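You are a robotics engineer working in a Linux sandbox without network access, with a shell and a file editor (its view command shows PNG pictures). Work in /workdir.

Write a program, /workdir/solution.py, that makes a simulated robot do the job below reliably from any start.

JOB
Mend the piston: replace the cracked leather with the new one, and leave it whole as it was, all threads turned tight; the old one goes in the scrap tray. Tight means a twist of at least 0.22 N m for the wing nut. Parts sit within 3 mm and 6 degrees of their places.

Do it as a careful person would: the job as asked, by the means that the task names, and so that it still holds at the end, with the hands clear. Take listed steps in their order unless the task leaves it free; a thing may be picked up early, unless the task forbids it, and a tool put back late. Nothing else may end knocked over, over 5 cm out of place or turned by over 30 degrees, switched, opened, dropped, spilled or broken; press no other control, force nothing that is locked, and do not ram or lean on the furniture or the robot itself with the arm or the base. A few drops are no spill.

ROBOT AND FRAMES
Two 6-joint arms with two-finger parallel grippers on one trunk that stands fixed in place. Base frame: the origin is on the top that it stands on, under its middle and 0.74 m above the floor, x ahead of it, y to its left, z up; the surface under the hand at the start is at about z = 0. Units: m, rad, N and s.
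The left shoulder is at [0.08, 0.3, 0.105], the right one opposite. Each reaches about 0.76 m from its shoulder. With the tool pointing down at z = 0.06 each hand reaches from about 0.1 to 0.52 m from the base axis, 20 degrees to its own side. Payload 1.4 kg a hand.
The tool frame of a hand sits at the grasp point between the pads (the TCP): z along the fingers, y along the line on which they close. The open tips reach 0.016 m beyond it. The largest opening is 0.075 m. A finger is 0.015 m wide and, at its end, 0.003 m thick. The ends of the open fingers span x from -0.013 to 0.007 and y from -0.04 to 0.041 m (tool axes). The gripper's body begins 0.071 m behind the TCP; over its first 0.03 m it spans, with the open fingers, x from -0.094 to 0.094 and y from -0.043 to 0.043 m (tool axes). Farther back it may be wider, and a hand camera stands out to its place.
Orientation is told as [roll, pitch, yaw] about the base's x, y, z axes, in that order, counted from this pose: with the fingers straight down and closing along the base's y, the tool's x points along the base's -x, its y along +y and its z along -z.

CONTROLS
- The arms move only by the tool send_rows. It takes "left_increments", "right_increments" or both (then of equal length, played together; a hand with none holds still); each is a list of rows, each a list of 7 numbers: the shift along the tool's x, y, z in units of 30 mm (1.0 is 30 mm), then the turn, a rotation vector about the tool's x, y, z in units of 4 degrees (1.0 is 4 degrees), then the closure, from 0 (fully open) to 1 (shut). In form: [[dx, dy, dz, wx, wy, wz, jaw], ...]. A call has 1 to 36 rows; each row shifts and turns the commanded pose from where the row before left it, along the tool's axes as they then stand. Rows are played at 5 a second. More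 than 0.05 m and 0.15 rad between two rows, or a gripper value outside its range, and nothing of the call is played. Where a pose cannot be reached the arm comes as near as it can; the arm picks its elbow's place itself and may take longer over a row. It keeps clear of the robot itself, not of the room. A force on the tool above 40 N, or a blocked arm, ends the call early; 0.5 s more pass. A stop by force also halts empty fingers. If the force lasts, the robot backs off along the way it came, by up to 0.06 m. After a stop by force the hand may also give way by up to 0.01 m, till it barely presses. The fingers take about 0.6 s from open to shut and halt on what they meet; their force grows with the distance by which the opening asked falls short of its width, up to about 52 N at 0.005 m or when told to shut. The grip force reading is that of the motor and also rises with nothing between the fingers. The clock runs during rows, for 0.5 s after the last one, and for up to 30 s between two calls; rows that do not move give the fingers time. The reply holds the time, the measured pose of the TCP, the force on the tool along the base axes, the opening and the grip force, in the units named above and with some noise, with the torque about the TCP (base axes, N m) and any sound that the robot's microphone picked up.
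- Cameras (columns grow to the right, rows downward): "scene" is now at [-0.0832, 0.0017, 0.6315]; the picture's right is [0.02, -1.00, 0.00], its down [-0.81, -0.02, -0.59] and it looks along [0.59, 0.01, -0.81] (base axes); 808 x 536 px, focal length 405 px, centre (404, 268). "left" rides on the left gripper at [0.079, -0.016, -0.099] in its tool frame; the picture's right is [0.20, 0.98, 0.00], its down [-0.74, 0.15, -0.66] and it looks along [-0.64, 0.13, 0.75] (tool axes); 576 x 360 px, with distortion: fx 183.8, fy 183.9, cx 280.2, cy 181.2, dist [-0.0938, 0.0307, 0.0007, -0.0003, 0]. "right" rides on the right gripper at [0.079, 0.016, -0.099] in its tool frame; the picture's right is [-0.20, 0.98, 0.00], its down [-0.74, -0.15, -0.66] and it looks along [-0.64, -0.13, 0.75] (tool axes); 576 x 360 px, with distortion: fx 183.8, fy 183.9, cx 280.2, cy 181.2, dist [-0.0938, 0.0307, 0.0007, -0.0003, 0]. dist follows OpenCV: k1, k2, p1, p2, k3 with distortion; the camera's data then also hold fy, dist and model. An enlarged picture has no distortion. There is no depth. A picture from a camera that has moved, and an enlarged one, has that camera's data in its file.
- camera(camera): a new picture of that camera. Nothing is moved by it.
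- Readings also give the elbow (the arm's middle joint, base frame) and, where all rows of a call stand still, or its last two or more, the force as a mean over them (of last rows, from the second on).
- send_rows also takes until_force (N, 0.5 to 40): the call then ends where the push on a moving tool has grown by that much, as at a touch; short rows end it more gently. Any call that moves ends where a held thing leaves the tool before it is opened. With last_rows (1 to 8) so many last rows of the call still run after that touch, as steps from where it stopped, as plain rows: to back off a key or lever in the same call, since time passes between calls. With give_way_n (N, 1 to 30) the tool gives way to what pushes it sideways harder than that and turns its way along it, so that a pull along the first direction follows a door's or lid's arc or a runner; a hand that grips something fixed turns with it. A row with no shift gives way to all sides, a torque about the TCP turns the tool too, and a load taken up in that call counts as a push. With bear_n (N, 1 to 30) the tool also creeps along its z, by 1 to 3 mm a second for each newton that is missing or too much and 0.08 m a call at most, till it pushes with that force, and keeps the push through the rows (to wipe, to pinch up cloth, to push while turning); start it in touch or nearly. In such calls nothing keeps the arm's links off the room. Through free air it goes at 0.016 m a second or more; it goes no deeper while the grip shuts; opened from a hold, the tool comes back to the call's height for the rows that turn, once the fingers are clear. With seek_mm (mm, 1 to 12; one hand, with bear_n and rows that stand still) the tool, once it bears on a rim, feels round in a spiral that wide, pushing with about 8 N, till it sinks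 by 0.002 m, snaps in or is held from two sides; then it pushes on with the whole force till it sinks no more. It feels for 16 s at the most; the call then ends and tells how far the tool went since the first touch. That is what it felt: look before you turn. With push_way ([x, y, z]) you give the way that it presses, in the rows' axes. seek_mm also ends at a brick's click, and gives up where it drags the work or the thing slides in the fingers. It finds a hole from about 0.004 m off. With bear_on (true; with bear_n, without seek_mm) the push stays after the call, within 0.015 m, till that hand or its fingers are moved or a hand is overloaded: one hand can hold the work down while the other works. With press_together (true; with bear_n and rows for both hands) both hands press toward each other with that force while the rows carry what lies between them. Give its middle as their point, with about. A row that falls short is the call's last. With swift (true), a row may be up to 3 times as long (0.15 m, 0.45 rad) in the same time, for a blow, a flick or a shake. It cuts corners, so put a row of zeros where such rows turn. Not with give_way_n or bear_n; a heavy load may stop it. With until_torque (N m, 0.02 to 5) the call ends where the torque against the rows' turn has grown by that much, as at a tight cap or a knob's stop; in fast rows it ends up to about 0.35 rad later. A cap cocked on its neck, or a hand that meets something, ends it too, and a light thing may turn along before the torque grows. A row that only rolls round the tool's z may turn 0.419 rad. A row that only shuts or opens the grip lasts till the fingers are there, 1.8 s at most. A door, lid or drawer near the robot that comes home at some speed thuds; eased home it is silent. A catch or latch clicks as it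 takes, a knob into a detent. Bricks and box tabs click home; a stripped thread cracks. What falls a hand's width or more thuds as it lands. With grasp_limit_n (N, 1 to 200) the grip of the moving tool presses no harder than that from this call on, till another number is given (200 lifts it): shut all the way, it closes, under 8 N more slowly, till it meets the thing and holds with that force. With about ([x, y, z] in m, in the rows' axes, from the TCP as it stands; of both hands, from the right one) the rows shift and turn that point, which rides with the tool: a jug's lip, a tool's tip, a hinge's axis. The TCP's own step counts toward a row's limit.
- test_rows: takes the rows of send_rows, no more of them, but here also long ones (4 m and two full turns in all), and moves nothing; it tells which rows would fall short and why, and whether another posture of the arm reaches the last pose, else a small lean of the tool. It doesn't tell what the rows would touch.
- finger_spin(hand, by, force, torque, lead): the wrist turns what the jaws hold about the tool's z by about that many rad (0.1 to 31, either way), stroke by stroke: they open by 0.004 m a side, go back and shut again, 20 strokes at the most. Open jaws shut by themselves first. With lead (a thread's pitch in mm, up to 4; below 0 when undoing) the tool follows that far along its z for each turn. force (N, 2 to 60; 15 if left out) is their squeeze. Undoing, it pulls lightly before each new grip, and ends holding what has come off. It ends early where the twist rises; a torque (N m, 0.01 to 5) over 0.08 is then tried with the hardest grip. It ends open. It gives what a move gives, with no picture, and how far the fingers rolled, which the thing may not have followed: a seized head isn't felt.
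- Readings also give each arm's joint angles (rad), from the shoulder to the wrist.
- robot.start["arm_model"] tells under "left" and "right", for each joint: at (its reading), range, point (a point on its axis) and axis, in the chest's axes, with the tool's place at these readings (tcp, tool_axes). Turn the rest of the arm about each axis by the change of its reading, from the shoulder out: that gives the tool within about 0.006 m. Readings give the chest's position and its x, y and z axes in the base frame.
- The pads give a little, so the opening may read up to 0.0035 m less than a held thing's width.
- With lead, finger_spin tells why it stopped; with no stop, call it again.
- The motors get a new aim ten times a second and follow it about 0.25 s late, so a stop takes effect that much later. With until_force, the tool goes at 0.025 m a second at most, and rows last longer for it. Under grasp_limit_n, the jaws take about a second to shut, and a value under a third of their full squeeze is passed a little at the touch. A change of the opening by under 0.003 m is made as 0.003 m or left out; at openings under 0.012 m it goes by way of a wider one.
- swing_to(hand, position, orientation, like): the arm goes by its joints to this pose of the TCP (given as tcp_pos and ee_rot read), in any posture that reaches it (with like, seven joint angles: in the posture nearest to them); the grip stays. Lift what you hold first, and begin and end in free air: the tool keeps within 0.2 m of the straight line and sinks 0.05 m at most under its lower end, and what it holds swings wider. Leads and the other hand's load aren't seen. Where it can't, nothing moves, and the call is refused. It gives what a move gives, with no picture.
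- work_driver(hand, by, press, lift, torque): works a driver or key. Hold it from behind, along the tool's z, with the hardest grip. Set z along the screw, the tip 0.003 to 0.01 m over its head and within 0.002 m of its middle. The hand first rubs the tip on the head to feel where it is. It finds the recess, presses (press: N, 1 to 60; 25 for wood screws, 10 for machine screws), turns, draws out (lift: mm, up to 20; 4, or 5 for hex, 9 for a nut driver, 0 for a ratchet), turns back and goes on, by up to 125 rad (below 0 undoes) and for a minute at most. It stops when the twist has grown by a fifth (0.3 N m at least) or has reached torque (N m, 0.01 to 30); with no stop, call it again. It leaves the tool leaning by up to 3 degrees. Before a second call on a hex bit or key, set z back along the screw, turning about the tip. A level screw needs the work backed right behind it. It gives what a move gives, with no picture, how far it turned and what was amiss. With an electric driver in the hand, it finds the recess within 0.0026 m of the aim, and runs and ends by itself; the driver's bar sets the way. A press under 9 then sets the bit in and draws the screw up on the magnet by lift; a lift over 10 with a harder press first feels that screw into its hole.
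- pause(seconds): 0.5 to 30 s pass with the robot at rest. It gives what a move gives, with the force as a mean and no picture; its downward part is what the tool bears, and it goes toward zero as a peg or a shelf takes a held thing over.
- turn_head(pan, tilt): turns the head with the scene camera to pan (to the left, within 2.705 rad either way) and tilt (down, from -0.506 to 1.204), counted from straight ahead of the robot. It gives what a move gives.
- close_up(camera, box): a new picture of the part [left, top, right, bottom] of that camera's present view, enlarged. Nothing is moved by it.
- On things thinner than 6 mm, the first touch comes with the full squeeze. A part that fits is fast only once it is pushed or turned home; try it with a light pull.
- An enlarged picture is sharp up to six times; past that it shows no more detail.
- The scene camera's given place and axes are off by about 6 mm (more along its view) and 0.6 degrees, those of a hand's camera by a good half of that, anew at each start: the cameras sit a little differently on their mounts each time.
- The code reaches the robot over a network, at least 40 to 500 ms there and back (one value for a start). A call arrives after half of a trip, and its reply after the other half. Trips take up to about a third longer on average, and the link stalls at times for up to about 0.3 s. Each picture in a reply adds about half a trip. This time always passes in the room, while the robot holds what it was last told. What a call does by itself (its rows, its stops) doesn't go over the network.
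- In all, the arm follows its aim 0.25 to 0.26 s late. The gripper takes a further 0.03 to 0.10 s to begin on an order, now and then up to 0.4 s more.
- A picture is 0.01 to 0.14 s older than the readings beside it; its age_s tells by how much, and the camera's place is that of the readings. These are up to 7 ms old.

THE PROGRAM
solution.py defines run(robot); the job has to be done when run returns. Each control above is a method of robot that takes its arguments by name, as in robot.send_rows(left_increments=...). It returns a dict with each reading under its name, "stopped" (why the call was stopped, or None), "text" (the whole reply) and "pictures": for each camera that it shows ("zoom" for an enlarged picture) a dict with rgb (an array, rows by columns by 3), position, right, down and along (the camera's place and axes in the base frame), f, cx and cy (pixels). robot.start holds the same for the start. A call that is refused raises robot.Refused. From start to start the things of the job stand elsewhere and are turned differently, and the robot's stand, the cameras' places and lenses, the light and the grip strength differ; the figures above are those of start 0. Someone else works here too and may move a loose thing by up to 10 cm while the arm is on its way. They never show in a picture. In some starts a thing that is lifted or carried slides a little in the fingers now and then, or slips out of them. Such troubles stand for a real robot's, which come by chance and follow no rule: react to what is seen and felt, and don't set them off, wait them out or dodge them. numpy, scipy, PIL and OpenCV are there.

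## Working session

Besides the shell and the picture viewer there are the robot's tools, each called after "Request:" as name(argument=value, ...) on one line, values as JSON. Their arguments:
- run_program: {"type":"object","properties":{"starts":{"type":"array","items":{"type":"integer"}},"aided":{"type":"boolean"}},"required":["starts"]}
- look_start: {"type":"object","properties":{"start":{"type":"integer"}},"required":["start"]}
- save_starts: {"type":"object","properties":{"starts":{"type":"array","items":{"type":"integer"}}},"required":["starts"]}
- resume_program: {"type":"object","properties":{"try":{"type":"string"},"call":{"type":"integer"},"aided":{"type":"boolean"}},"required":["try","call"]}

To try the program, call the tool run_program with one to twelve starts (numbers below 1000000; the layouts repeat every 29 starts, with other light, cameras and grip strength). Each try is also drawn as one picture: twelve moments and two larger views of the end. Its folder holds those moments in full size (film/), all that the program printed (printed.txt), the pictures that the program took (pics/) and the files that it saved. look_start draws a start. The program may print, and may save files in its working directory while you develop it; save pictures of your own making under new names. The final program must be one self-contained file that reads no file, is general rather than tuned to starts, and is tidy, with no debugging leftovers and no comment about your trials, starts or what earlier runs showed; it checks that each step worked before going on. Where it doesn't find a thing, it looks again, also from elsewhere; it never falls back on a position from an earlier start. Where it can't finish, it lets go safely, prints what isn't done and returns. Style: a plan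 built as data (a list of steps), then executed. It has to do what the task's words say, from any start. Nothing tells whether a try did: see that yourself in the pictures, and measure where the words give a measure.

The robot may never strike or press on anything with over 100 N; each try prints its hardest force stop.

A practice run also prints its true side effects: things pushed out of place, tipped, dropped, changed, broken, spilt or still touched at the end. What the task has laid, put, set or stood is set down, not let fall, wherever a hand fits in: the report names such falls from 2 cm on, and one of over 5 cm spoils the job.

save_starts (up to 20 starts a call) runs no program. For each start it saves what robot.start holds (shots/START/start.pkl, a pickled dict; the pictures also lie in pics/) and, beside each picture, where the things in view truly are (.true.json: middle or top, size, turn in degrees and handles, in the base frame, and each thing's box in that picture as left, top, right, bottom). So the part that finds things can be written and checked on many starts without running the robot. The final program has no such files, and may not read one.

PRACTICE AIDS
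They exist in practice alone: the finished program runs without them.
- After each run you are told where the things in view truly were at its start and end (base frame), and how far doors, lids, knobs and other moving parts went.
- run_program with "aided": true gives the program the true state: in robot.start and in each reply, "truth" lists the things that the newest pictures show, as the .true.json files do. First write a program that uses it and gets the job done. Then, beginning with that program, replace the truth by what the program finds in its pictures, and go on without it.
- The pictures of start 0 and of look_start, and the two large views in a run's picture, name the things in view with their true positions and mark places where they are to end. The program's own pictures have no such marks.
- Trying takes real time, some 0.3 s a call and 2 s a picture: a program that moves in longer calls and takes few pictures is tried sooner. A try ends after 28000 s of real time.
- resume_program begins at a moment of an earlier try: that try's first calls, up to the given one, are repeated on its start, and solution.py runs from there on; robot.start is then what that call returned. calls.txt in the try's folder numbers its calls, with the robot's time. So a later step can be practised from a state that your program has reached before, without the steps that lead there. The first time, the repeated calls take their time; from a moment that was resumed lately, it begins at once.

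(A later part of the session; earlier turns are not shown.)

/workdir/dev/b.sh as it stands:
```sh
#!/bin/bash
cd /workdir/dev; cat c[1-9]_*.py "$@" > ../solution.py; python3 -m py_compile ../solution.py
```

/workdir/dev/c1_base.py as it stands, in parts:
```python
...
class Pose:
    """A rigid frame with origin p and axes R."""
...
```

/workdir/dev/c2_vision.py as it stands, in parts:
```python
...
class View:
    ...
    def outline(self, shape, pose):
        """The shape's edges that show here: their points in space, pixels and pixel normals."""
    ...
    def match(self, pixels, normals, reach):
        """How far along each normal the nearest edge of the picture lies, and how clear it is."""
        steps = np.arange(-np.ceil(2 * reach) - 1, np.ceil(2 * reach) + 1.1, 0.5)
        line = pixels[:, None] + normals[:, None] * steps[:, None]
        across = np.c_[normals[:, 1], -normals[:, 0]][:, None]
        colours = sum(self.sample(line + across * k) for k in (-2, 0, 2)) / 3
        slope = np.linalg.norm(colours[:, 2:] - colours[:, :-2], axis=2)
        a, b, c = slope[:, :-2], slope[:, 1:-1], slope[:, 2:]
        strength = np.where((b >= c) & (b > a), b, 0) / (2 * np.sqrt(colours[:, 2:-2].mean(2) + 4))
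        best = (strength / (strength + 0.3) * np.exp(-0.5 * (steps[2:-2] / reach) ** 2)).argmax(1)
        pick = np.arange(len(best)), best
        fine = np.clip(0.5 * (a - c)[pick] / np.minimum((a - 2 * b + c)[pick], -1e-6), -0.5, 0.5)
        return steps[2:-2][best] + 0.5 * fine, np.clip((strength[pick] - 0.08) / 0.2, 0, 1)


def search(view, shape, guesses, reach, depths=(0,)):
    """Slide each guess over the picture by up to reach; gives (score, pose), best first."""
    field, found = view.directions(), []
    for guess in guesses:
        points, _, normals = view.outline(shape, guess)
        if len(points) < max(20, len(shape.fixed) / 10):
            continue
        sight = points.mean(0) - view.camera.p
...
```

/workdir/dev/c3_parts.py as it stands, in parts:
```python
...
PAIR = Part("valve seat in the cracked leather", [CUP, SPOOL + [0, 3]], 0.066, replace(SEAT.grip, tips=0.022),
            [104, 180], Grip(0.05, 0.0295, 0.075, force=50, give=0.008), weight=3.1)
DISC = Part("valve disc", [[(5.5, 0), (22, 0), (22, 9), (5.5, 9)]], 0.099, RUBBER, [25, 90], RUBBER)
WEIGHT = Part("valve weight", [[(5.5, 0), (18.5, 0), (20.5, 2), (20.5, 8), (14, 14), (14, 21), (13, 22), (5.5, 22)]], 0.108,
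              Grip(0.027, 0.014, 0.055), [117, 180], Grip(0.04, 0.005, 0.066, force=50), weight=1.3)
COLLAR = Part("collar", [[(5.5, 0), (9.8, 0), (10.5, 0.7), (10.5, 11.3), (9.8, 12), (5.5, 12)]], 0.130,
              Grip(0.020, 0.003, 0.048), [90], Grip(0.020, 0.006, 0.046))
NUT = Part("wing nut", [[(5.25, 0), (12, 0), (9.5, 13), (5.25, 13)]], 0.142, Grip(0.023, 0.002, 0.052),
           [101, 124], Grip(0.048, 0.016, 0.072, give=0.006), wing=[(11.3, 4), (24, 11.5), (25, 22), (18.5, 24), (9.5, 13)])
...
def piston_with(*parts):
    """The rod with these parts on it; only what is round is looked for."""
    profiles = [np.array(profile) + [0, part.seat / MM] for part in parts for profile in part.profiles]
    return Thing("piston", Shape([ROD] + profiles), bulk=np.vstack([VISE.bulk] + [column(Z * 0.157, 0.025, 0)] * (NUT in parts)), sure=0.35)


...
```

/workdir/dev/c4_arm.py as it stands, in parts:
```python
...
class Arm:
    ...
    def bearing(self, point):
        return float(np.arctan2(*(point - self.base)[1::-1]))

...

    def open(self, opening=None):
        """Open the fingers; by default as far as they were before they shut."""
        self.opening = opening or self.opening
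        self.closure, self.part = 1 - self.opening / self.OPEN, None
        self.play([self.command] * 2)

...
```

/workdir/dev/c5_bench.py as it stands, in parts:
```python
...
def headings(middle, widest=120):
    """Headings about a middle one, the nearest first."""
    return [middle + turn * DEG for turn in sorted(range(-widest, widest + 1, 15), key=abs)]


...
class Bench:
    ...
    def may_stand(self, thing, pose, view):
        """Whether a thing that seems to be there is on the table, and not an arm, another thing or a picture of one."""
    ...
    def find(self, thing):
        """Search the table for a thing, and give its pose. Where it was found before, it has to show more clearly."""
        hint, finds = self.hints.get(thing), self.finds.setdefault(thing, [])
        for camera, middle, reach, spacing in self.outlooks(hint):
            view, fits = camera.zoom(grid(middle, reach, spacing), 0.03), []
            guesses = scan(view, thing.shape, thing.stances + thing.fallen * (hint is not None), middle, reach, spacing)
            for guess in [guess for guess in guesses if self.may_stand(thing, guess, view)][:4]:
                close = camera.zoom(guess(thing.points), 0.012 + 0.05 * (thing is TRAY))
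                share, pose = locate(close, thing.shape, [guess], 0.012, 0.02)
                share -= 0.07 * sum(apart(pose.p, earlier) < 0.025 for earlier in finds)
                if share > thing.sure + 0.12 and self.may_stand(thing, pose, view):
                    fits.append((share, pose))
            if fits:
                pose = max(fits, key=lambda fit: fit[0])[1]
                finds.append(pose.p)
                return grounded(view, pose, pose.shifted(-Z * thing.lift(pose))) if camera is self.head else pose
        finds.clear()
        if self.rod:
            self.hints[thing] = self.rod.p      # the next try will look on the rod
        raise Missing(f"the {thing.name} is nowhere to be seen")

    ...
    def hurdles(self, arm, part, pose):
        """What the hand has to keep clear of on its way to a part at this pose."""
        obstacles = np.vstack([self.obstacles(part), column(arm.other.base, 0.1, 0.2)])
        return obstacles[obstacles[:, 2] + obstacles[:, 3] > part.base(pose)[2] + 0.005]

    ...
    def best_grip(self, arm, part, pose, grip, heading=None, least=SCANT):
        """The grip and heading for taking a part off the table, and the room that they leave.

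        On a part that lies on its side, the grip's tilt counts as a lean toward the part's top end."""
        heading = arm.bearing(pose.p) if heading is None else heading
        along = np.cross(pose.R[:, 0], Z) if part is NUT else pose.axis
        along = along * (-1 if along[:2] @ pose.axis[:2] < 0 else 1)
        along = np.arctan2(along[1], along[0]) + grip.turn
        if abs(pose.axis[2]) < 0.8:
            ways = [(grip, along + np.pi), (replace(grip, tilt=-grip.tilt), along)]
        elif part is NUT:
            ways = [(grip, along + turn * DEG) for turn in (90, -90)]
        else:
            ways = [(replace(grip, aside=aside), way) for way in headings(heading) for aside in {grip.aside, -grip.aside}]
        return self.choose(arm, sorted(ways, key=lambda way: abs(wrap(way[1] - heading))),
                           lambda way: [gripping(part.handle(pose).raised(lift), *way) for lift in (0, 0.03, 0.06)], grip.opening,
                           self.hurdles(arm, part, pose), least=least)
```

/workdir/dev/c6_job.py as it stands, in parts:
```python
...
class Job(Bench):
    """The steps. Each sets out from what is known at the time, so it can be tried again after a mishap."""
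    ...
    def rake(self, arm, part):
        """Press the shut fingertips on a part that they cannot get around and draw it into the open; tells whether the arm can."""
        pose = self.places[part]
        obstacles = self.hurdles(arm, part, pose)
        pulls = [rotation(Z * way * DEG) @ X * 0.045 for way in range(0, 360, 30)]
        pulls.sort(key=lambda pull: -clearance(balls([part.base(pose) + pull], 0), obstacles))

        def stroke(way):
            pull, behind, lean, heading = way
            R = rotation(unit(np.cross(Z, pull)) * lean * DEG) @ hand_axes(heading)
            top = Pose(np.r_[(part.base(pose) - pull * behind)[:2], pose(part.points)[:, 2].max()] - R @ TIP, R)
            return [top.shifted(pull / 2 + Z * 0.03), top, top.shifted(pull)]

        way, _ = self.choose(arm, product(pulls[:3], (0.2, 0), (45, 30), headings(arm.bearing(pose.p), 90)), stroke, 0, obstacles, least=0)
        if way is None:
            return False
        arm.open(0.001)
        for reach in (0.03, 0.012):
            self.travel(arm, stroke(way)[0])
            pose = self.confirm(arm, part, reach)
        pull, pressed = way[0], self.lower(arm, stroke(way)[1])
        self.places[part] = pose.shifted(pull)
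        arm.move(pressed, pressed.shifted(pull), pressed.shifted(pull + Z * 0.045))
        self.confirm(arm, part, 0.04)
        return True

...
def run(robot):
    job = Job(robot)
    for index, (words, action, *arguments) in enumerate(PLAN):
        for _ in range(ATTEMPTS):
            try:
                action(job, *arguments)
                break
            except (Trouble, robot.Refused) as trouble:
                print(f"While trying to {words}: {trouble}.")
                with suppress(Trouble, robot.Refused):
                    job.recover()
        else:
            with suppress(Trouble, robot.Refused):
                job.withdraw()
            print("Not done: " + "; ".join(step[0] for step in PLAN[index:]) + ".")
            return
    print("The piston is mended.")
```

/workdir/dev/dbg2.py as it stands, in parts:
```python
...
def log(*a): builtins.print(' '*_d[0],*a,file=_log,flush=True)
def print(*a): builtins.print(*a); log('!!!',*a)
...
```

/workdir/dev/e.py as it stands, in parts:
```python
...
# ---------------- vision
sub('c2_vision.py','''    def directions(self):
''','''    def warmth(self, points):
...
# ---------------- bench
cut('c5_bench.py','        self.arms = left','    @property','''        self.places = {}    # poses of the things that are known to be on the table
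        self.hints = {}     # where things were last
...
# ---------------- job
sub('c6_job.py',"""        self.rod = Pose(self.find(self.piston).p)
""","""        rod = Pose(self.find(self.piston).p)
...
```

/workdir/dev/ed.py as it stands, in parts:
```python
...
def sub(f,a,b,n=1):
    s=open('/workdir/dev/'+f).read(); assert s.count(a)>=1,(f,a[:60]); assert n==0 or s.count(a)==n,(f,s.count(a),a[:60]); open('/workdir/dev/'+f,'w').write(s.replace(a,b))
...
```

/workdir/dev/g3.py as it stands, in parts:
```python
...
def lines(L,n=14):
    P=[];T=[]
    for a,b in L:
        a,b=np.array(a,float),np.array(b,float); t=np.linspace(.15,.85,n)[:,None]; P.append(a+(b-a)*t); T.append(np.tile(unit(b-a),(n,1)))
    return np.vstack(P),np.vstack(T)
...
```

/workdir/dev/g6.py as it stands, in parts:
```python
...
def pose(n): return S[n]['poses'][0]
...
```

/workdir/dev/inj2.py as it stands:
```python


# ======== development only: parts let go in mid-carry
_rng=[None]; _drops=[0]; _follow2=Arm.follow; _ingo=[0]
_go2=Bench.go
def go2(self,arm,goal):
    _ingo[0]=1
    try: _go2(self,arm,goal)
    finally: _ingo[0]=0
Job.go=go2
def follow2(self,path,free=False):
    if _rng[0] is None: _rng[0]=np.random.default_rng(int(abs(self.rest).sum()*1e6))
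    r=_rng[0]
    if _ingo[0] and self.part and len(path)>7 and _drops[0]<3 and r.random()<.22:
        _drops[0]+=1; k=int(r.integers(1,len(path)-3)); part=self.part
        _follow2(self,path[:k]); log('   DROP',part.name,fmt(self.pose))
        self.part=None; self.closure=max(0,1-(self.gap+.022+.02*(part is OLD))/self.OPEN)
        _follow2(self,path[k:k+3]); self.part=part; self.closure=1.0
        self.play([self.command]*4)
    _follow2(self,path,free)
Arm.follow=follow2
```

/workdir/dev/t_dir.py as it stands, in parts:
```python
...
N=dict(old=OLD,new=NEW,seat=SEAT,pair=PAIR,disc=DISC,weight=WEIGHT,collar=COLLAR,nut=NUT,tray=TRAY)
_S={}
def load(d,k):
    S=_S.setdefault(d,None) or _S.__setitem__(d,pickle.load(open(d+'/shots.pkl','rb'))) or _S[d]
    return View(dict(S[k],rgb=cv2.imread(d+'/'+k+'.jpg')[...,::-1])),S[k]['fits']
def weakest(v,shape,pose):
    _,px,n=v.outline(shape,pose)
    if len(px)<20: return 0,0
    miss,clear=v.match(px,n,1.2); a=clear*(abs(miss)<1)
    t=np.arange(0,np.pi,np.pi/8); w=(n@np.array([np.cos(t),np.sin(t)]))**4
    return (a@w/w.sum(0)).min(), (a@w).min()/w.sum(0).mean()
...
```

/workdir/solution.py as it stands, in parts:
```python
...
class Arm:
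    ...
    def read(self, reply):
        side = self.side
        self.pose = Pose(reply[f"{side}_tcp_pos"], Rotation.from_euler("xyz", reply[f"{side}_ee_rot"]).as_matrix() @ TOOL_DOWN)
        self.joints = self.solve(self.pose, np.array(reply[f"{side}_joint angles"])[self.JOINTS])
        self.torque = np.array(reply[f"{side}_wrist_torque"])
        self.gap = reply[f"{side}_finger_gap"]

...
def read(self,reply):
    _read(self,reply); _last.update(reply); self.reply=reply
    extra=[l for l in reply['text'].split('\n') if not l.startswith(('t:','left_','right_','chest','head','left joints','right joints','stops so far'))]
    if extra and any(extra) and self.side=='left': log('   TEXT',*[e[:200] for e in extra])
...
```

```bash
cd /workdir/dev; cat ed.py; python3 - <<'E'
from ed import *
sub('c2_vision.py','''        return steps[2:-2][best] + 0.5 * fine, np.clip((strength[pick] - 0.08) / 0.2, 0, 1)
''','''        return steps[2:-2][best] + 0.5 * fine, np.clip((strength[pick] - 0.08) / 0.2, 0, 1)

    def all_round(self, shape, pose):
        """Whether the shape's edges agree with the picture in every direction, and not just along straight lines."""
        _, pixels, normals = self.outline(shape, pose)
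        miss, clear = self.match(pixels, normals, 1.2)
        ways = np.arange(8) * np.pi / 8
        weights = (normals @ [np.cos(ways), np.sin(ways)]) ** 4
        return ((clear * (abs(miss) < 1)) @ weights).min() > 0.18 * weights.sum(0).mean()
''')
sub('c5_bench.py','''                if share > thing.sure + 0.12 and self.may_stand(thing, pose, view):
                    fits.append((share, pose))
''','''                if share > max(thing.sure + 0.12, 0.5) and self.may_stand(thing, pose, view) and close.all_round(thing.shape, pose):
                    fits.append((share, pose))
''')
sub('c6_job.py','''product(pulls[:3], (0.2, 0), (45, 30), headings(arm.bearing(pose.p), 90)), stroke, 0, obstacles, least=0)''','''product(pulls[:3], (0.2, 0), (30, 15, 0), headings(arm.bearing(pose.p), 90)), stroke, 0, obstacles, least=-0.002)''')
E
cat > t_ar.py <<'E'
from t_dir import *
import glob,re
N['rod']=None
res={}
for f in sorted(glob.glob('/workdir/runs/04[6-9]*/log.txt')):
    d=f[:-8]; cur=None
    for l in open(f):
        m=re.search(r'> find (.*?) t=',l)
        if m: cur=m[1]; top=(0,None,None)
        m=re.search(r'see (\d+) (\w+) ([\d.]+) at',l)
        if cur and m: top=max(top,(float(m[3]),m[1],m[2]))
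        if '< find' in l and cur:
            v,fits=load(d,top[1]); name,q,p,R,_=fits[0]
            sh=piston_with(PAIR,DISC,WEIGHT,COLLAR,NUT).shape if cur=='piston' else N[name].shape
            res.setdefault(cur,[]).append(round(float(weakest(v,sh,Pose(p,R))[1]),2)); cur=None
    _S.clear()
for k,v in res.items(): print(k,len(v),sorted(v)[:6])
E
sed -i 's/_S.clear()/import t_dir; t_dir._S.clear()/' t_ar.py; python3 t_ar.py
```

```text
import sys
def sub(f,a,b,n=1):
    s=open('/workdir/dev/'+f).read(); assert s.count(a)>=1,(f,a[:60]); assert n==0 or s.count(a)==n,(f,s.count(a),a[:60]); open('/workdir/dev/'+f,'w').write(s.replace(a,b))
def cut(f,a,b,new):
    s=open('/workdir/dev/'+f).read(); i=s.index(a); j=s.index(b,i+1) if b else len(s); open('/workdir/dev/'+f,'w').write(s[:i]+new+s[j:])
piston 26 [0.73, 0.73, 0.74, 0.74, 0.74, 0.74]
scrap tray 31 [0.41, 0.41, 0.42, 0.42, 0.42, 0.42]
new leather 26 [0.68, 0.69, 0.73, 0.73, 0.74, 0.74]
collar 1 [0.75]
wing nut 1 [0.61]
valve disc 3 [0.63, 0.72, 0.76]
valve seat 1 [0.72]
valve weight 2 [0.72, 0.81]
cracked leather 2 [0.41, 0.64]
```

```bash
cd /workdir/dev; ./b.sh dbg2.py resume.py h2.py; cat lg.sh ctx.sh
```

```text
#!/bin/bash
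# lg.sh run from to [exclude]
sed -n "/$2/,/$3/p" /workdir/runs/*$1/log.txt | cut -c1-200 | sed 's/^ *//;s/ B \[.*//;s/ sl .*//;s/ Tz [^ ]*//;s/  */ /g;s/\[ /[/g;s/While trying to //;s/ t=.*//' | grep -v "${4:-ZZZ}"
#!/bin/bash
# ctx.sh run pattern before after [nth]
sed 's/^ *//;s/ B \[.*//;s/ sl .*//;s/ Tz [^ ]*//;s/  */ /g;s/\[ /[/g;s/While trying to //;s/ t=.*//' /workdir/runs/$1/log.txt | grep -v '^> go\|^> free_spot' | cut -c1-140 > /tmp/ctx.txt
n=$(grep -n "$2" /tmp/ctx.txt | sed -n "${5:-1}p" | cut -d: -f1)
sed -n "$((n-$3)),$((n+$4))p" /tmp/ctx.txt; echo =====
```

Request:
resume_program(try="055_start236", call=559)

```text
start 236: the program ran to its end; ended at 2036 s after 125 calls; force stops 0; side effects: none; picture: runs/059_start236/film.png
truly, at the start (base frame, m): new leather middle [0.172, 0.151, 0.008], turned 138.0 degrees; brass valve seat middle [0.29, 0.15, 0.084], turned -90.0 degrees; red valve disc middle [0.29, 0.15, 0.104], turned -90.0 degrees; iron valve weight middle [0.29, 0.15, 0.119], turned -90.0 degrees; steel collar middle [0.29, 0.15, 0.136], turned -90.0 degrees; wing nut middle [0.29, 0.15, 0.154], turned -90.0 degrees; cracked leather middle [0.29, 0.15, 0.073], turned -90.0 degrees; scrap top [0.37, -0.1, 0.004], turned -90.0 degrees; piston leaflet middle [0.571, 0.173, 0.133], turned -96.0 degrees; scrap tray middle [0.37, -0.1, 0.012], turned -90.0 degrees; seedling pot middle [0.65, -0.44, 0.043], turned 0.0 degrees
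truly, at the end (base frame, m): 
While trying to fit the valve seat: the valve seat is not where it was expected.
The piston is mended.
```

```bash
cd /workdir/dev; ./lg.sh 059_start236 "> fit" "> withdraw" '^> go\|^mv' | head -70; cat ../runs/059_start236/printed.txt
```

```text
> fit valve seat
> find valve seat
see 003 seat 0.52 at [331.1 -90.2 37.9] d [-10.3 2.8 13.6] ax [1.3 -1.7]
see 005 seat 0.54 at [330.9 -90.2 38.1] d [-10.6 2.8 13.9] ax [1.2 -1.7]
see 007 seat 0.81 at [128.9 -243.9 10.6] d [-0.8 2.1 -0.6] ax [-0. 0.1]
see 008 seat 0.32 at [137.8 -317.2 -4.9] d [11.2 -15.7 0.2] ax [0.4 0.8]
< find P[125 -239 22]
> rescue valve seat left
> pick_up left valve seat . 0.008
> pick_up right valve seat . 0.008
> pick_up left valve seat . 0.008
> pick_up right valve seat . 0.008
> pick_up left valve seat . 0.008
> pick_up right valve seat . 0.008
> pick_up left valve seat . 0.008
> pick_up right valve seat . 0.008
> pick_up left valve seat . 0.008
> pick_up right valve seat . 0.008
> pick_up left valve seat . -0.002
> pick_up right valve seat . -0.002
> pick_up left valve seat . -0.002
> pick_up right valve seat . -0.002
> pick_up left valve seat . -0.002
> pick_up right valve seat . -0.002
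> pick_up left valve seat . -0.002
> pick_up right valve seat . -0.002
> pick_up left valve seat . -0.002
> pick_up right valve seat . -0.002
> pick_up left valve seat . 0.008
> pick_up right valve seat . 0.008
> pick_up left valve seat . 0.008
> pick_up right valve seat . 0.008
> pick_up left valve seat . 0.008
> pick_up right valve seat . 0.008
> pick_up left valve seat . 0.008
> pick_up right valve seat . 0.008
> pick_up left valve seat . 0.008
> pick_up right valve seat . 0.008
> pick_up left valve seat . -0.002
> pick_up right valve seat . -0.002
> pick_up left valve seat . -0.002
> pick_up right valve seat . -0.002
> pick_up left valve seat . -0.002
> pick_up right valve seat . -0.002
> pick_up left valve seat . -0.002
> pick_up right valve seat . -0.002
> pick_up left valve seat . -0.002
> pick_up right valve seat . -0.002
> pick_up left valve seat . 0.008
> pick_up right valve seat . 0.008
> pick_up left valve seat . 0.008
> pick_up right valve seat . 0.008
> pick_up left valve seat . 0.008
> pick_up right valve seat . 0.008
> pick_up left valve seat . 0.008
> pick_up right valve seat . 0.008
> pick_up left valve seat . 0.008
> pick_up right valve seat . 0.008
> pick_up left valve seat . -0.002
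> pick_up right valve seat . -0.002
> pick_up left valve seat . -0.002
> pick_up right valve seat . -0.002
> pick_up left valve seat . -0.002
> pick_up right valve seat . -0.002
> pick_up left valve seat . -0.002
> pick_up right valve seat . -0.002
> pick_up left valve seat . -0.002
> pick_up right valve seat . -0.002
> pick_up left valve seat . 0.008
> pick_up right valve seat . 0.008
While trying to fit the valve seat: the valve seat is not where it was expected.
The piston is mended.
```

View /workdir/runs/059_start236/film.png

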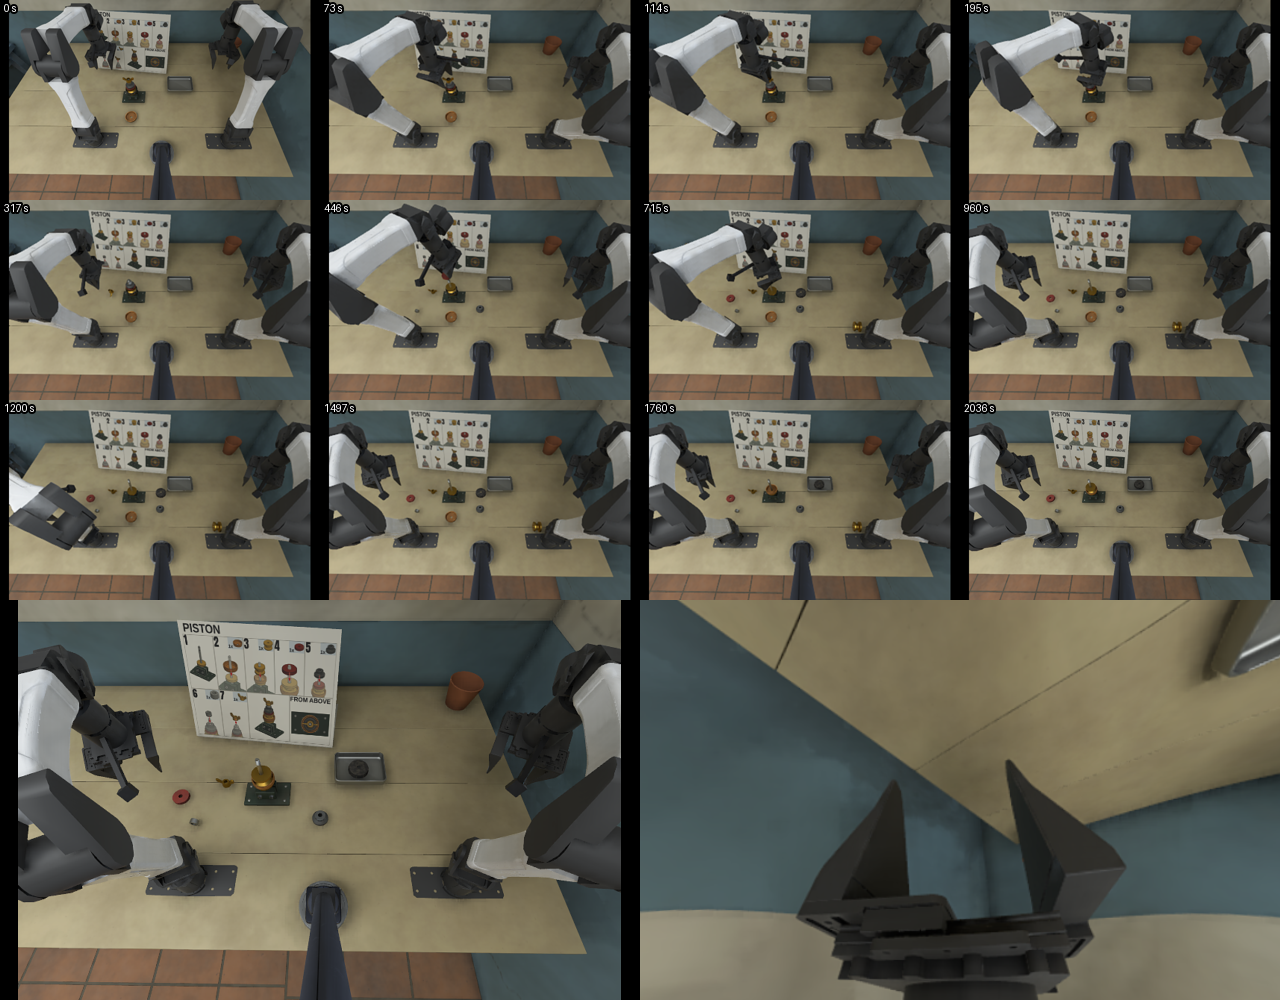

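```bash
cd /workdir/dev; ./lg.sh 059_start236 "> rake" "> align" '^> go\|^mv\|^> pick_up .* [-0-9.]*$' | head -50
```

```text
> rake left valve seat
> rake right valve seat
see 009 seat 0.80 at [118. -230.3 29.4] d [-7.3 7.9 -8. ] ax [-1.2 -3.9]
see 010 seat 0.79 at [117. -228.9 29.2] d [-1.1 -0.2 -1.3] ax [0.2 -0.1]
see 011 seat 0.78 at [134.4 -229.4 29.1] d [-27.5 0. 2.9] ax [6. -0.1]
> rescue valve seat left
> rake left valve seat
> rake right valve seat
see 012 seat 0.91 at [128.9 -232.3 26.4] d [-5.6 -2.6 2.8] ax [1.2 0.7]
see 013 seat 0.91 at [129. -232.6 26.4] d [0.1 0. 0.3] ax [-0. 0.]
see 014 seat 0.28 at [171.1 -225.3 23.7] d [-2.6 -2.6 -7.5] ax [-0.4 2. ]
!!! fit the valve seat: the valve seat is not where it was expected.
> recover
> fit valve seat
> find valve seat
see 016 seat 0.52 at [331. -90.3 38. ] d [-9.7 2.7 12.7] ax [1.3 -1.3]
see 018 seat 0.53 at [330.7 -90.2 38.3] d [-10.2 2.6 13.4] ax [1.2 -1.5]
see 020 seat 0.80 at [171.2 -241.2 11.2] d [0.3 2.3 -1.1] ax [-0.2 0.1]
see 021 seat 0.30 at [202.5 -260.8 2.9] d [0.5 -6. -4.7] ax [-0.3 -0.8]
< find P[167 -237 22]
> rescue valve seat left
see 022 seat 0.84 at [164. -227.8 29.6] d [6.1 7.9 -6.5] ax [-1.7 -2.1]
see 023 seat 0.77 at [163.6 -229.7 29.8] d [-1.7 0.2 0.8] ax [0.1 0. ]
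see 024 seat 0.78 at [163.2 -232.7 29.5] d [-2.8 -0.3 1.4] ax [-0.2 0. ]
see 025 seat 0.77 at [163.4 -232.7 29.7] d [0.2 0.1 0.2] ax [-0. 0.1]
shut gap 47.0 51.8
see 026 seat 0.86 at [162. -233. 68.2] d [-0.3 0.1 0.2] ax [0.2 -0.1]
> park right left
> free_spot right left
< free_spot P[201 -81 41]
see 027 seat 0.79 at [198.1 -74.5 43.4] d [1.2 -0.2 1. ] ax [-0.1 -0.1]
> set_down right P[200 -80 40]
see 028 seat 0.88 at [194.5 -78.8 0.7] d [-0.4 -2. -4.5] ax [-11.4 1.9]
see 029 seat 0.93 at [208.6 -63.2 2.4] d [3.5 20.6 2.4] ax [-0.8 -1.2]
see 030 seat 0.93 at [212.3 -64.6 3. ] d [3.9 0.7 0.8] ax [-0.2 0. ]
see 031 seat 0.90 at [210.4 -65.8 2.6] d [-0.9 -2. -0.5] ax [0.1 0. ]
shut gap 46.8 52.1
see 032 seat 0.89 at [213.9 -66. 40.1] d [0.2 2.7 0.1] ax [-0.1 -0.2]
> align -0.5775
```

Request:
resume_program(try="055_start235", call=1092)

```text
start 235: the program ran to its end; ended at 2523 s after 75 calls; force stops 0; side effects: none; picture: runs/060_start235/film.png
truly, at the start (base frame, m): new leather middle [0.155, 0.144, 0.008], turned 155.0 degrees; brass valve seat middle [0.29, 0.15, 0.084], turned -90.0 degrees; red valve disc middle [0.29, 0.15, 0.104], turned -90.0 degrees; iron valve weight middle [0.29, 0.15, 0.119], turned -90.0 degrees; steel collar middle [0.29, 0.15, 0.136], turned -90.0 degrees; wing nut middle [0.29, 0.15, 0.154], turned -90.0 degrees; cracked leather middle [0.29, 0.15, 0.073], turned -90.0 degrees; scrap top [0.293, -0.107, 0.004], turned 172.0 degrees; piston leaflet middle [0.564, 0.289, 0.133], turned -83.0 degrees; scrap tray middle [0.293, -0.107, 0.012], turned 172.0 degrees; seedling pot middle [0.65, -0.44, 0.043], turned 0.0 degrees
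truly, at the end (base frame, m): new leather middle [0.155, 0.144, 0.008], turned 155.0 degrees; brass valve seat middle [0.241, 0.391, 0.015], turned 17.0 degrees; red valve disc middle [0.398, 0.243, 0.005], turned -66.0 degrees; iron valve weight middle [0.207, 0.035, 0.011], turned -119.0 degrees; steel collar middle [0.246, -0.039, 0.011], turned 10.0 degrees; wing nut middle [0.298, 0.301, 0.012], turned 178.0 degrees; cracked leather middle [0.294, -0.109, 0.012], turned 156.0 degrees; scrap top [0.292, -0.108, 0.004], turned 172.0 degrees; piston leaflet middle [0.564, 0.289, 0.133], turned -83.0 degrees; scrap tray middle [0.292, -0.108, 0.012], turned 172.0 degrees; seedling pot middle [0.65, -0.44, 0.043], turned 0.0 degrees
The piston is mended.
```

```bash
cd /workdir/dev; mkdir -p bak/l && cp c?_*.py bak/l/; ls ../runs | tail -3; ./lg.sh 060_start235 "> scrap" "> withdraw" '^> go\|^mv' | head -40; grep -n "stuck on the rod" ../runs/055*/printed.txt
```

```text
058_start235
059_start236
060_start235
> scrap
> find cracked leather
see 003 old 0.29 at [285.1 -153. 29.7] d [2.5 -2.3 2.7] ax [0.4 -1.5]
see 004 old 0.30 at [282.4 -163. 21. ] d [7.2 4.2 4.8] ax [-0.5 0.6]
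see 005 old 0.30 at [325.1 -119.2 10.6] d [-2.9 8.1 2. ] ax [0.3 0. ]
see 006 old 0.55 at [287.1 -55.7 -15.7] d [-19.2 -39.1 -11. ] ax [-4.1 -6.4]
see 010 old 0.82 at [302.5 -151.1 27.3] d [1.1 0.8 1.3] ax [-0.1 -0.3]
see 011 old 0.39 at [314.8 -151.9 12. ] d [-3. -0.8 8.6] ax [-7.8 -1.9]
see 012 old 0.48 at [326.6 -148.9 5.5] d [9.2 -3.2 14.4] ax [-2.8 1. ]
see 013 old 0.37 at [313.1 -151.5 15.1] d [-0.4 -0.4 2.5] ax [-3. -0.7]
< find P[309 -154 17]
> pick_up right cracked leather .
> rescue cracked leather right
> pick_up right cracked leather . 0.008
> pick_up left cracked leather . 0.008
> pick_up right cracked leather . 0.008
> pick_up left cracked leather . 0.008
> pick_up right cracked leather . 0.008
> pick_up left cracked leather . 0.008
> pick_up right cracked leather . 0.008
> pick_up left cracked leather . 0.008
> pick_up right cracked leather . 0.008
> pick_up left cracked leather . 0.008
> pick_up right cracked leather . -0.002
> pick_up left cracked leather . -0.002
see 014 old 0.78 at [290. -165.6 35.8] d [19.3 21.3 4. ] ax [0.6 0.5]
see 015 old 0.71 at [288. -166.4 36.2] d [2. 0.8 -0.4] ax [-0.8 -1.2]
see 016 old 0.80 at [286.6 -166. 35.6] d [1.4 -0.7 -0.3] ax [1. -2.6]
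see 017 old 0.79 at [286.4 -166. 35.8] d [0.2 0.1 0.2] ax [-0.1 -0.1]
shut gap 32.1 8.1
> park left right
> free_spot left right
< free_spot P[299 20 14]
> set_down left P[299 20 14]
see 018 old 0.80 at [298.8 24.9 6.7] d [-0.5 -4.9 -1.3] ax [-1.1 -2.5]
> pick_up right cracked leather .
see 019 old 0.84 at [314.8 34.1 -2.2] d [-18.2 3.2 -8.9] ax [-0.7 1.3]
see 020 old 0.70 at [316. 33.5 2.8] d [-0.4 1.3 5. ] ax [0.3 1.8]
see 021 old 0.69 at [316.3 33.7 2.7] d [-0.3 0.1 -0.1] ax [0.1 -0. ]
shut gap 3.9 34.6
../runs/055_start231/printed.txt:3:While trying to fit the new leather: the new leather is stuck on the rod.
../runs/055_start238/printed.txt:4:While trying to fit the new leather: the new leather is stuck on the rod.
```

```bash
cd /workdir/dev; ./ctx.sh 055_start231 "stuck on the rod" 14 22; ./ctx.sh 055_start238 "stuck on the rod" 14 22; grep -c "stuck on the rod" ../runs/04[5-9]*/printed.txt | grep -v ":0"
```

```text
mv l 6 P[270 127 171] err [-0.3 0.4 0.7] 0.3 F [-0.4 0.3 0.7] gap 4.1
see 091 new 0.70 at [288.9 145.1 152.3] d [0.4 -0.1 -0.5] ax [-0. 0.4]
see 091 rod1 0.96 at [288.6 145.5 159.1] d [-0.2 0.1 -0.1] ax [-0. 0.]
FOOT [0.1 -0.1 145.2]
mv l 5 P[270 126 162] err [-0. 0.7 1.1] 0.4 F [0.7 -1.2 1. ] gap 4.1
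see 092 new 0.64 at [288.7 145.4 144.1] d [-0.1 -0.1 0.1] ax [-0.1 0.2]
see 092 new 0.60 at [291.6 145.4 143.1] d [-7.8 1.1 3.6] ax [52.1 2.5]
see 092 rod1 0.90 at [288.2 145.9 159.4] d [-0.4 0.3 0.3] ax [-0. -0.]
FOOT [0.3 0.3 136.7]
mv l 5 P[270 126 139] err [-0.9 0.6 18.7] 2.5 F [-6.8 1.5 13. ] gap 4.1
see 093 new 0.54 at [289.7 143.6 134.4] d [1.4 0.3 -3.9] ax [1.2 -3.1]
see 093 new 0.54 at [289.4 143.4 132.8] d [-12.2 -0.7 2.9] ax [54.1 0.3]
see 093 rod1 0.83 at [287.6 147.7 159. ] d [-0.6 1.8 -0.3] ax [-0.1 0.1]
FOOT [1.6 -2.8 127.2]
!!! fit the new leather: the new leather is stuck on the rod.
> recover
mv l 8 P[267 130 198] err [2.2 0.1 -0. ] 0.5 F [-0.3 0.6 -1.8] gap 4.1
> fit new leather
> align -0.6059
mv l 3 P[267 133 213] err [3.8 3.5 3.5] 0.8 F [-0.3 -1.7 -0.5] gap 4.1
see 094 new 0.70 at [289.4 154.5 197. ] d [-1.8 0.6 4.6] ax [0.1 1.3]
see 094 new 0.69 at [289.4 154.5 197. ] d [-8.7 0.4 10.4] ax [52.3 2.4]
see 094 rod1 0.92 at [290.3 145.7 159.5] d [2.7 -2. 0.4] ax [0.1 -0.1]
FOOT [-0.4 7.1 189.9]
> enter -0.6059
> touch_down -0.6059 0 0.007 0.002
mv l 13 P[271 128 182] err [-2.9 -0.7 -0.5] 0.5 F [1.6 -0.3 2.3] gap 4.1
see 095 new 0.70 at [287.4 144.6 162.6] d [0.1 -0.4 -0.4] ax [-0.1 0.8]
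see 095 rod1 0.96 at [288.3 145.4 159.3] d [-2.1 -0.3 -0.2] ax [0. 0.]
FOOT [-0.8 -1. 155.3]
mv l 6 P[269 128 182] err [-0.4 -0.2 -1.6] 0.1 F [0.8 -0.3 0.9] gap 4.1
see 096 new 0.68 at [286.1 145.4 162.3] d [-1.3 -1. 0.7] ax [-0.2 0.8]
see 096 new 0.67 at [288.5 145.4 161.4] d [-7.3 -0. 5.4] ax [52.2 2.6]
see 096 rod1 0.95 at [288.7 145.5 159.2] d [0.4 0.1 -0.1] ax [-0. 0.]
FOOT [-2.5 -0.3 155.2]
mv l 6 P[271 128 181] err [0.4 -0.2 -0.1] 0.2 F [0.5 -1.2 0.3] gap 4.1
see 097 new 0.72 at [290.2 145.6 162.2] d [1. 0.8 -1. ] ax [0.2 -0.1]
=====
mv l 6 P[299 167 176] err [0.2 0.8 5.6] 0.8 F [-1.2 0.1 4.5] gap 3.5
mv l 22 P[299 167 176] err [-0.3 0.1 -1. ] 0.2 F [1.1 -0.6 0.8] gap 3.5
see 126 new 0.73 at [288.7 144.2 156.9] d [-0.1 0.2 -0.2] ax [-0.1 -0.8]
see 126 rod1 0.95 at [288.3 145.5 165.4] d [-0.3 1.2 0.4] ax [0. -0.]
FOOT [0. -0.8 143.5]
mv l 4 P[299 168 167] err [-0.4 -0.1 0.4] 0.1 F [-0.3 0.1 0.7] gap 3.5
see 127 new 0.73 at [288.9 144.2 149.5] d [0.3 0. -0.3] ax [0. -0.1]
see 127 rod1 0.94 at [288.3 146.1 165.3] d [0. 0.6 0. ] ax [0. -0.]
FOOT [-0.1 -0.9 136.1]
mv l 5 P[300 167 143] err [-1.4 1.2 6.8] 0.6 F [0.1 0.4 1.1] gap 3.6
see 128 new 0.54 at [286.1 147.8 132.4] d [-3.7 0.8 0.8] ax [2.2 2.4]
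see 128 new 0.45 at [293.3 141. 126.3] d [-11. 0.4 -0.4] ax [54.8 -0.6]
see 128 rod1 0.92 at [287.1 146.5 165.2] d [-1.2 0.4 -0.1] ax [0. -0.1]
FOOT [-2.3 3.2 119.5]
!!! fit the new leather: the new leather is stuck on the rod.
> recover
mv l 7 P[298 171 198] err [1.4 0.6 -0.4] 0.4 F [0.3 -0.2 -1.9] gap 3.6
> fit new leather
> align -0.6084
mv l 3 P[297 169 214] err [1.1 0.7 0. ] 0.2 F [0.3 0.5 -1.6] gap 3.6
see 129 new 0.75 at [289. 145.5 196.8] d [3.7 -1.8 1.3] ax [-0.4 1.3]
see 129 rod1 0.93 at [289.4 142.2 165.7] d [2.2 -4.4 0.2] ax [-0.2 0.2]
FOOT [1. 1.4 183.2]
> enter -0.6084
> touch_down -0.6084 0 0.007 0.002
mv l 10 P[298 166 187] err [-0.9 0.2 1.9] 0.2 F [0.4 0.2 1.7] gap 3.6
see 130 new 0.74 at [287.9 142.9 171. ] d [-0.5 0.1 -0.5] ax [-0. -0.5]
see 130 rod1 0.97 at [287.9 143.2 165.5] d [-1.4 1.1 -0. ] ax [0.1 0.1]
FOOT [0.2 -0.7 157.5]
mv l 7 P[298 166 176] err [-1. -0.3 7.1] 1.2 F [-0.9 1.3 5.6] gap 3.6
mv l 22 P[298 166 176] err [-1.6 -0.2 -1.8] 0.6 F [1.3 0.4 0.9] gap 3.6
see 131 new 0.73 at [286.8 142.9 156.5] d [-0. 0.4 -0.4] ax [-0.2 -1.2]
see 131 rod1 0.95 at [287. 144. 165.7] d [-0.9 0.7 0.2] ax [0.1 0. ]
FOOT [-0.5 -0.5 142.8]
mv l 4 P[297 167 167] err [0.2 1.1 0.6] 0.4 F [0.6 0. 1.2] gap 3.5
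see 132 new 0.71 at [288.1 144. 149.7] d [0.1 0.2 -0.4] ax [-0.1 -0.3]
see 132 rod1 0.94 at [287.7 145.9 165.5] d [0.7 1.9 -0.1] ax [0.1 -0. ]
=====
```

```bash
cd /workdir/dev; python3 - <<'E'
from ed import *
sub('c6_job.py','''    job = Job(robot)
    for index''','''    job, mishaps = Job(robot), (Trouble, robot.Refused, ValueError, cv2.error)
    for index''')
sub('c6_job.py','except (Trouble, robot.Refused) as trouble:','except mishaps as trouble:')
sub('c6_job.py','with suppress(Trouble, robot.Refused):','with suppress(*mishaps):',2)
sub('c5_bench.py','''self.hurdles(arm, part, pose), least=least)


''','''self.hurdles(arm, part, pose), least=least)


''')
E
./b.sh; python3 - <<'E'
import re,ast,collections
s=open('/workdir/solution.py').read()
t=ast.parse(s)
defs=set()
for n in ast.walk(t):
    if isinstance(n,(ast.FunctionDef,ast.ClassDef)): defs.add(n.name)
    if isinstance(n,ast.Name) and isinstance(n.ctx,ast.Store): defs.add(n.id)
    if isinstance(n,ast.Attribute) and isinstance(n.ctx,ast.Store): defs.add(n.attr)
    if isinstance(n,ast.alias): defs.add(n.asname or n.name)
c=collections.Counter(re.findall(r'\w+',s))
print([d for d in defs if c[d]<2])
print(len(s.split('\n')),max(map(len,s.split('\n'))))
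print([l for l in s.split('\n') if re.search(r'open\(.*["\']|trial|debug|truth|start \d|pickle',l)])
print(re.findall(r'\n\n\n\n+',s))
E
grep -n -B3 "^# -----" ../solution.py | grep -v "^--" | head -40; timeout 500 python3 fake.py "range(0,2)" 2>&1 | tail -5
```

```text
['__matmul__', '__call__']
1662 147
[]
[]
31-    """A part lies where the fingers cannot get at it."""
32-
33-
34:# ---------------------------------------------------------------- geometry
99-    return Pose(R=rotation(Z * degrees * DEG))
100-
101-
102:# ---------------------------------------------------------------- seeing
391-        return View(self.robot.close_up(camera=self.name, box=box)["pictures"]["zoom"], self.shift)
392-
393-
394:# ---------------------------------------------------------------- the things
520-TIP = np.array([0.0015, 0, 0.013])      # between the fingertips, in the tool's frame
521-
522-
523:# ---------------------------------------------------------------- moving
772-            raise Trouble("the fingers did not close on the part")
773-
774-
775:# ---------------------------------------------------------------- the bench
1003-                           self.hurdles(arm, part, pose), least=least)
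1004-
1005-
1006:# ---------------------------------------------------------------- the job
0 OK t 1025 calls 513 pics 156 cpu 13 (0.024, 'piston') ([280, -40, 180], 0, 0) 0 1
1 OK t 1042 calls 530 pics 156 cpu 12 (0.016, 'leaflet') ([280, -40, 180], 0, 0) 0 1
```

```bash
cd /workdir/dev; sed -i -E 's/\.open\(/.open_fingers(/g; s/def open\(/def open_fingers(/' c4_arm.py c5_bench.py c6_job.py h2.py inj.py inj2.py; grep -n "Arm.open\b\|'open\|\.open\b" dbg2.py inj.py inj2.py fake.py | head; ./b.sh; grep -c "open_fingers" ../solution.py; grep -n "[^_]open(" ../solution.py; timeout 500 python3 fake.py "range(5,6)" 2>&1 | tail -3; mkdir -p bak/m && cp c?_*.py ../solution.py bak/m/; md5sum ../solution.py
```

```text
14
5 OK t 1136 calls 598 pics 159 cpu 17 (0.023, 'piston') ([360, -40, 140], 0, 0) 0 1
15b7941c03da40ccc13bb4f006d3e659  ../solution.py
```

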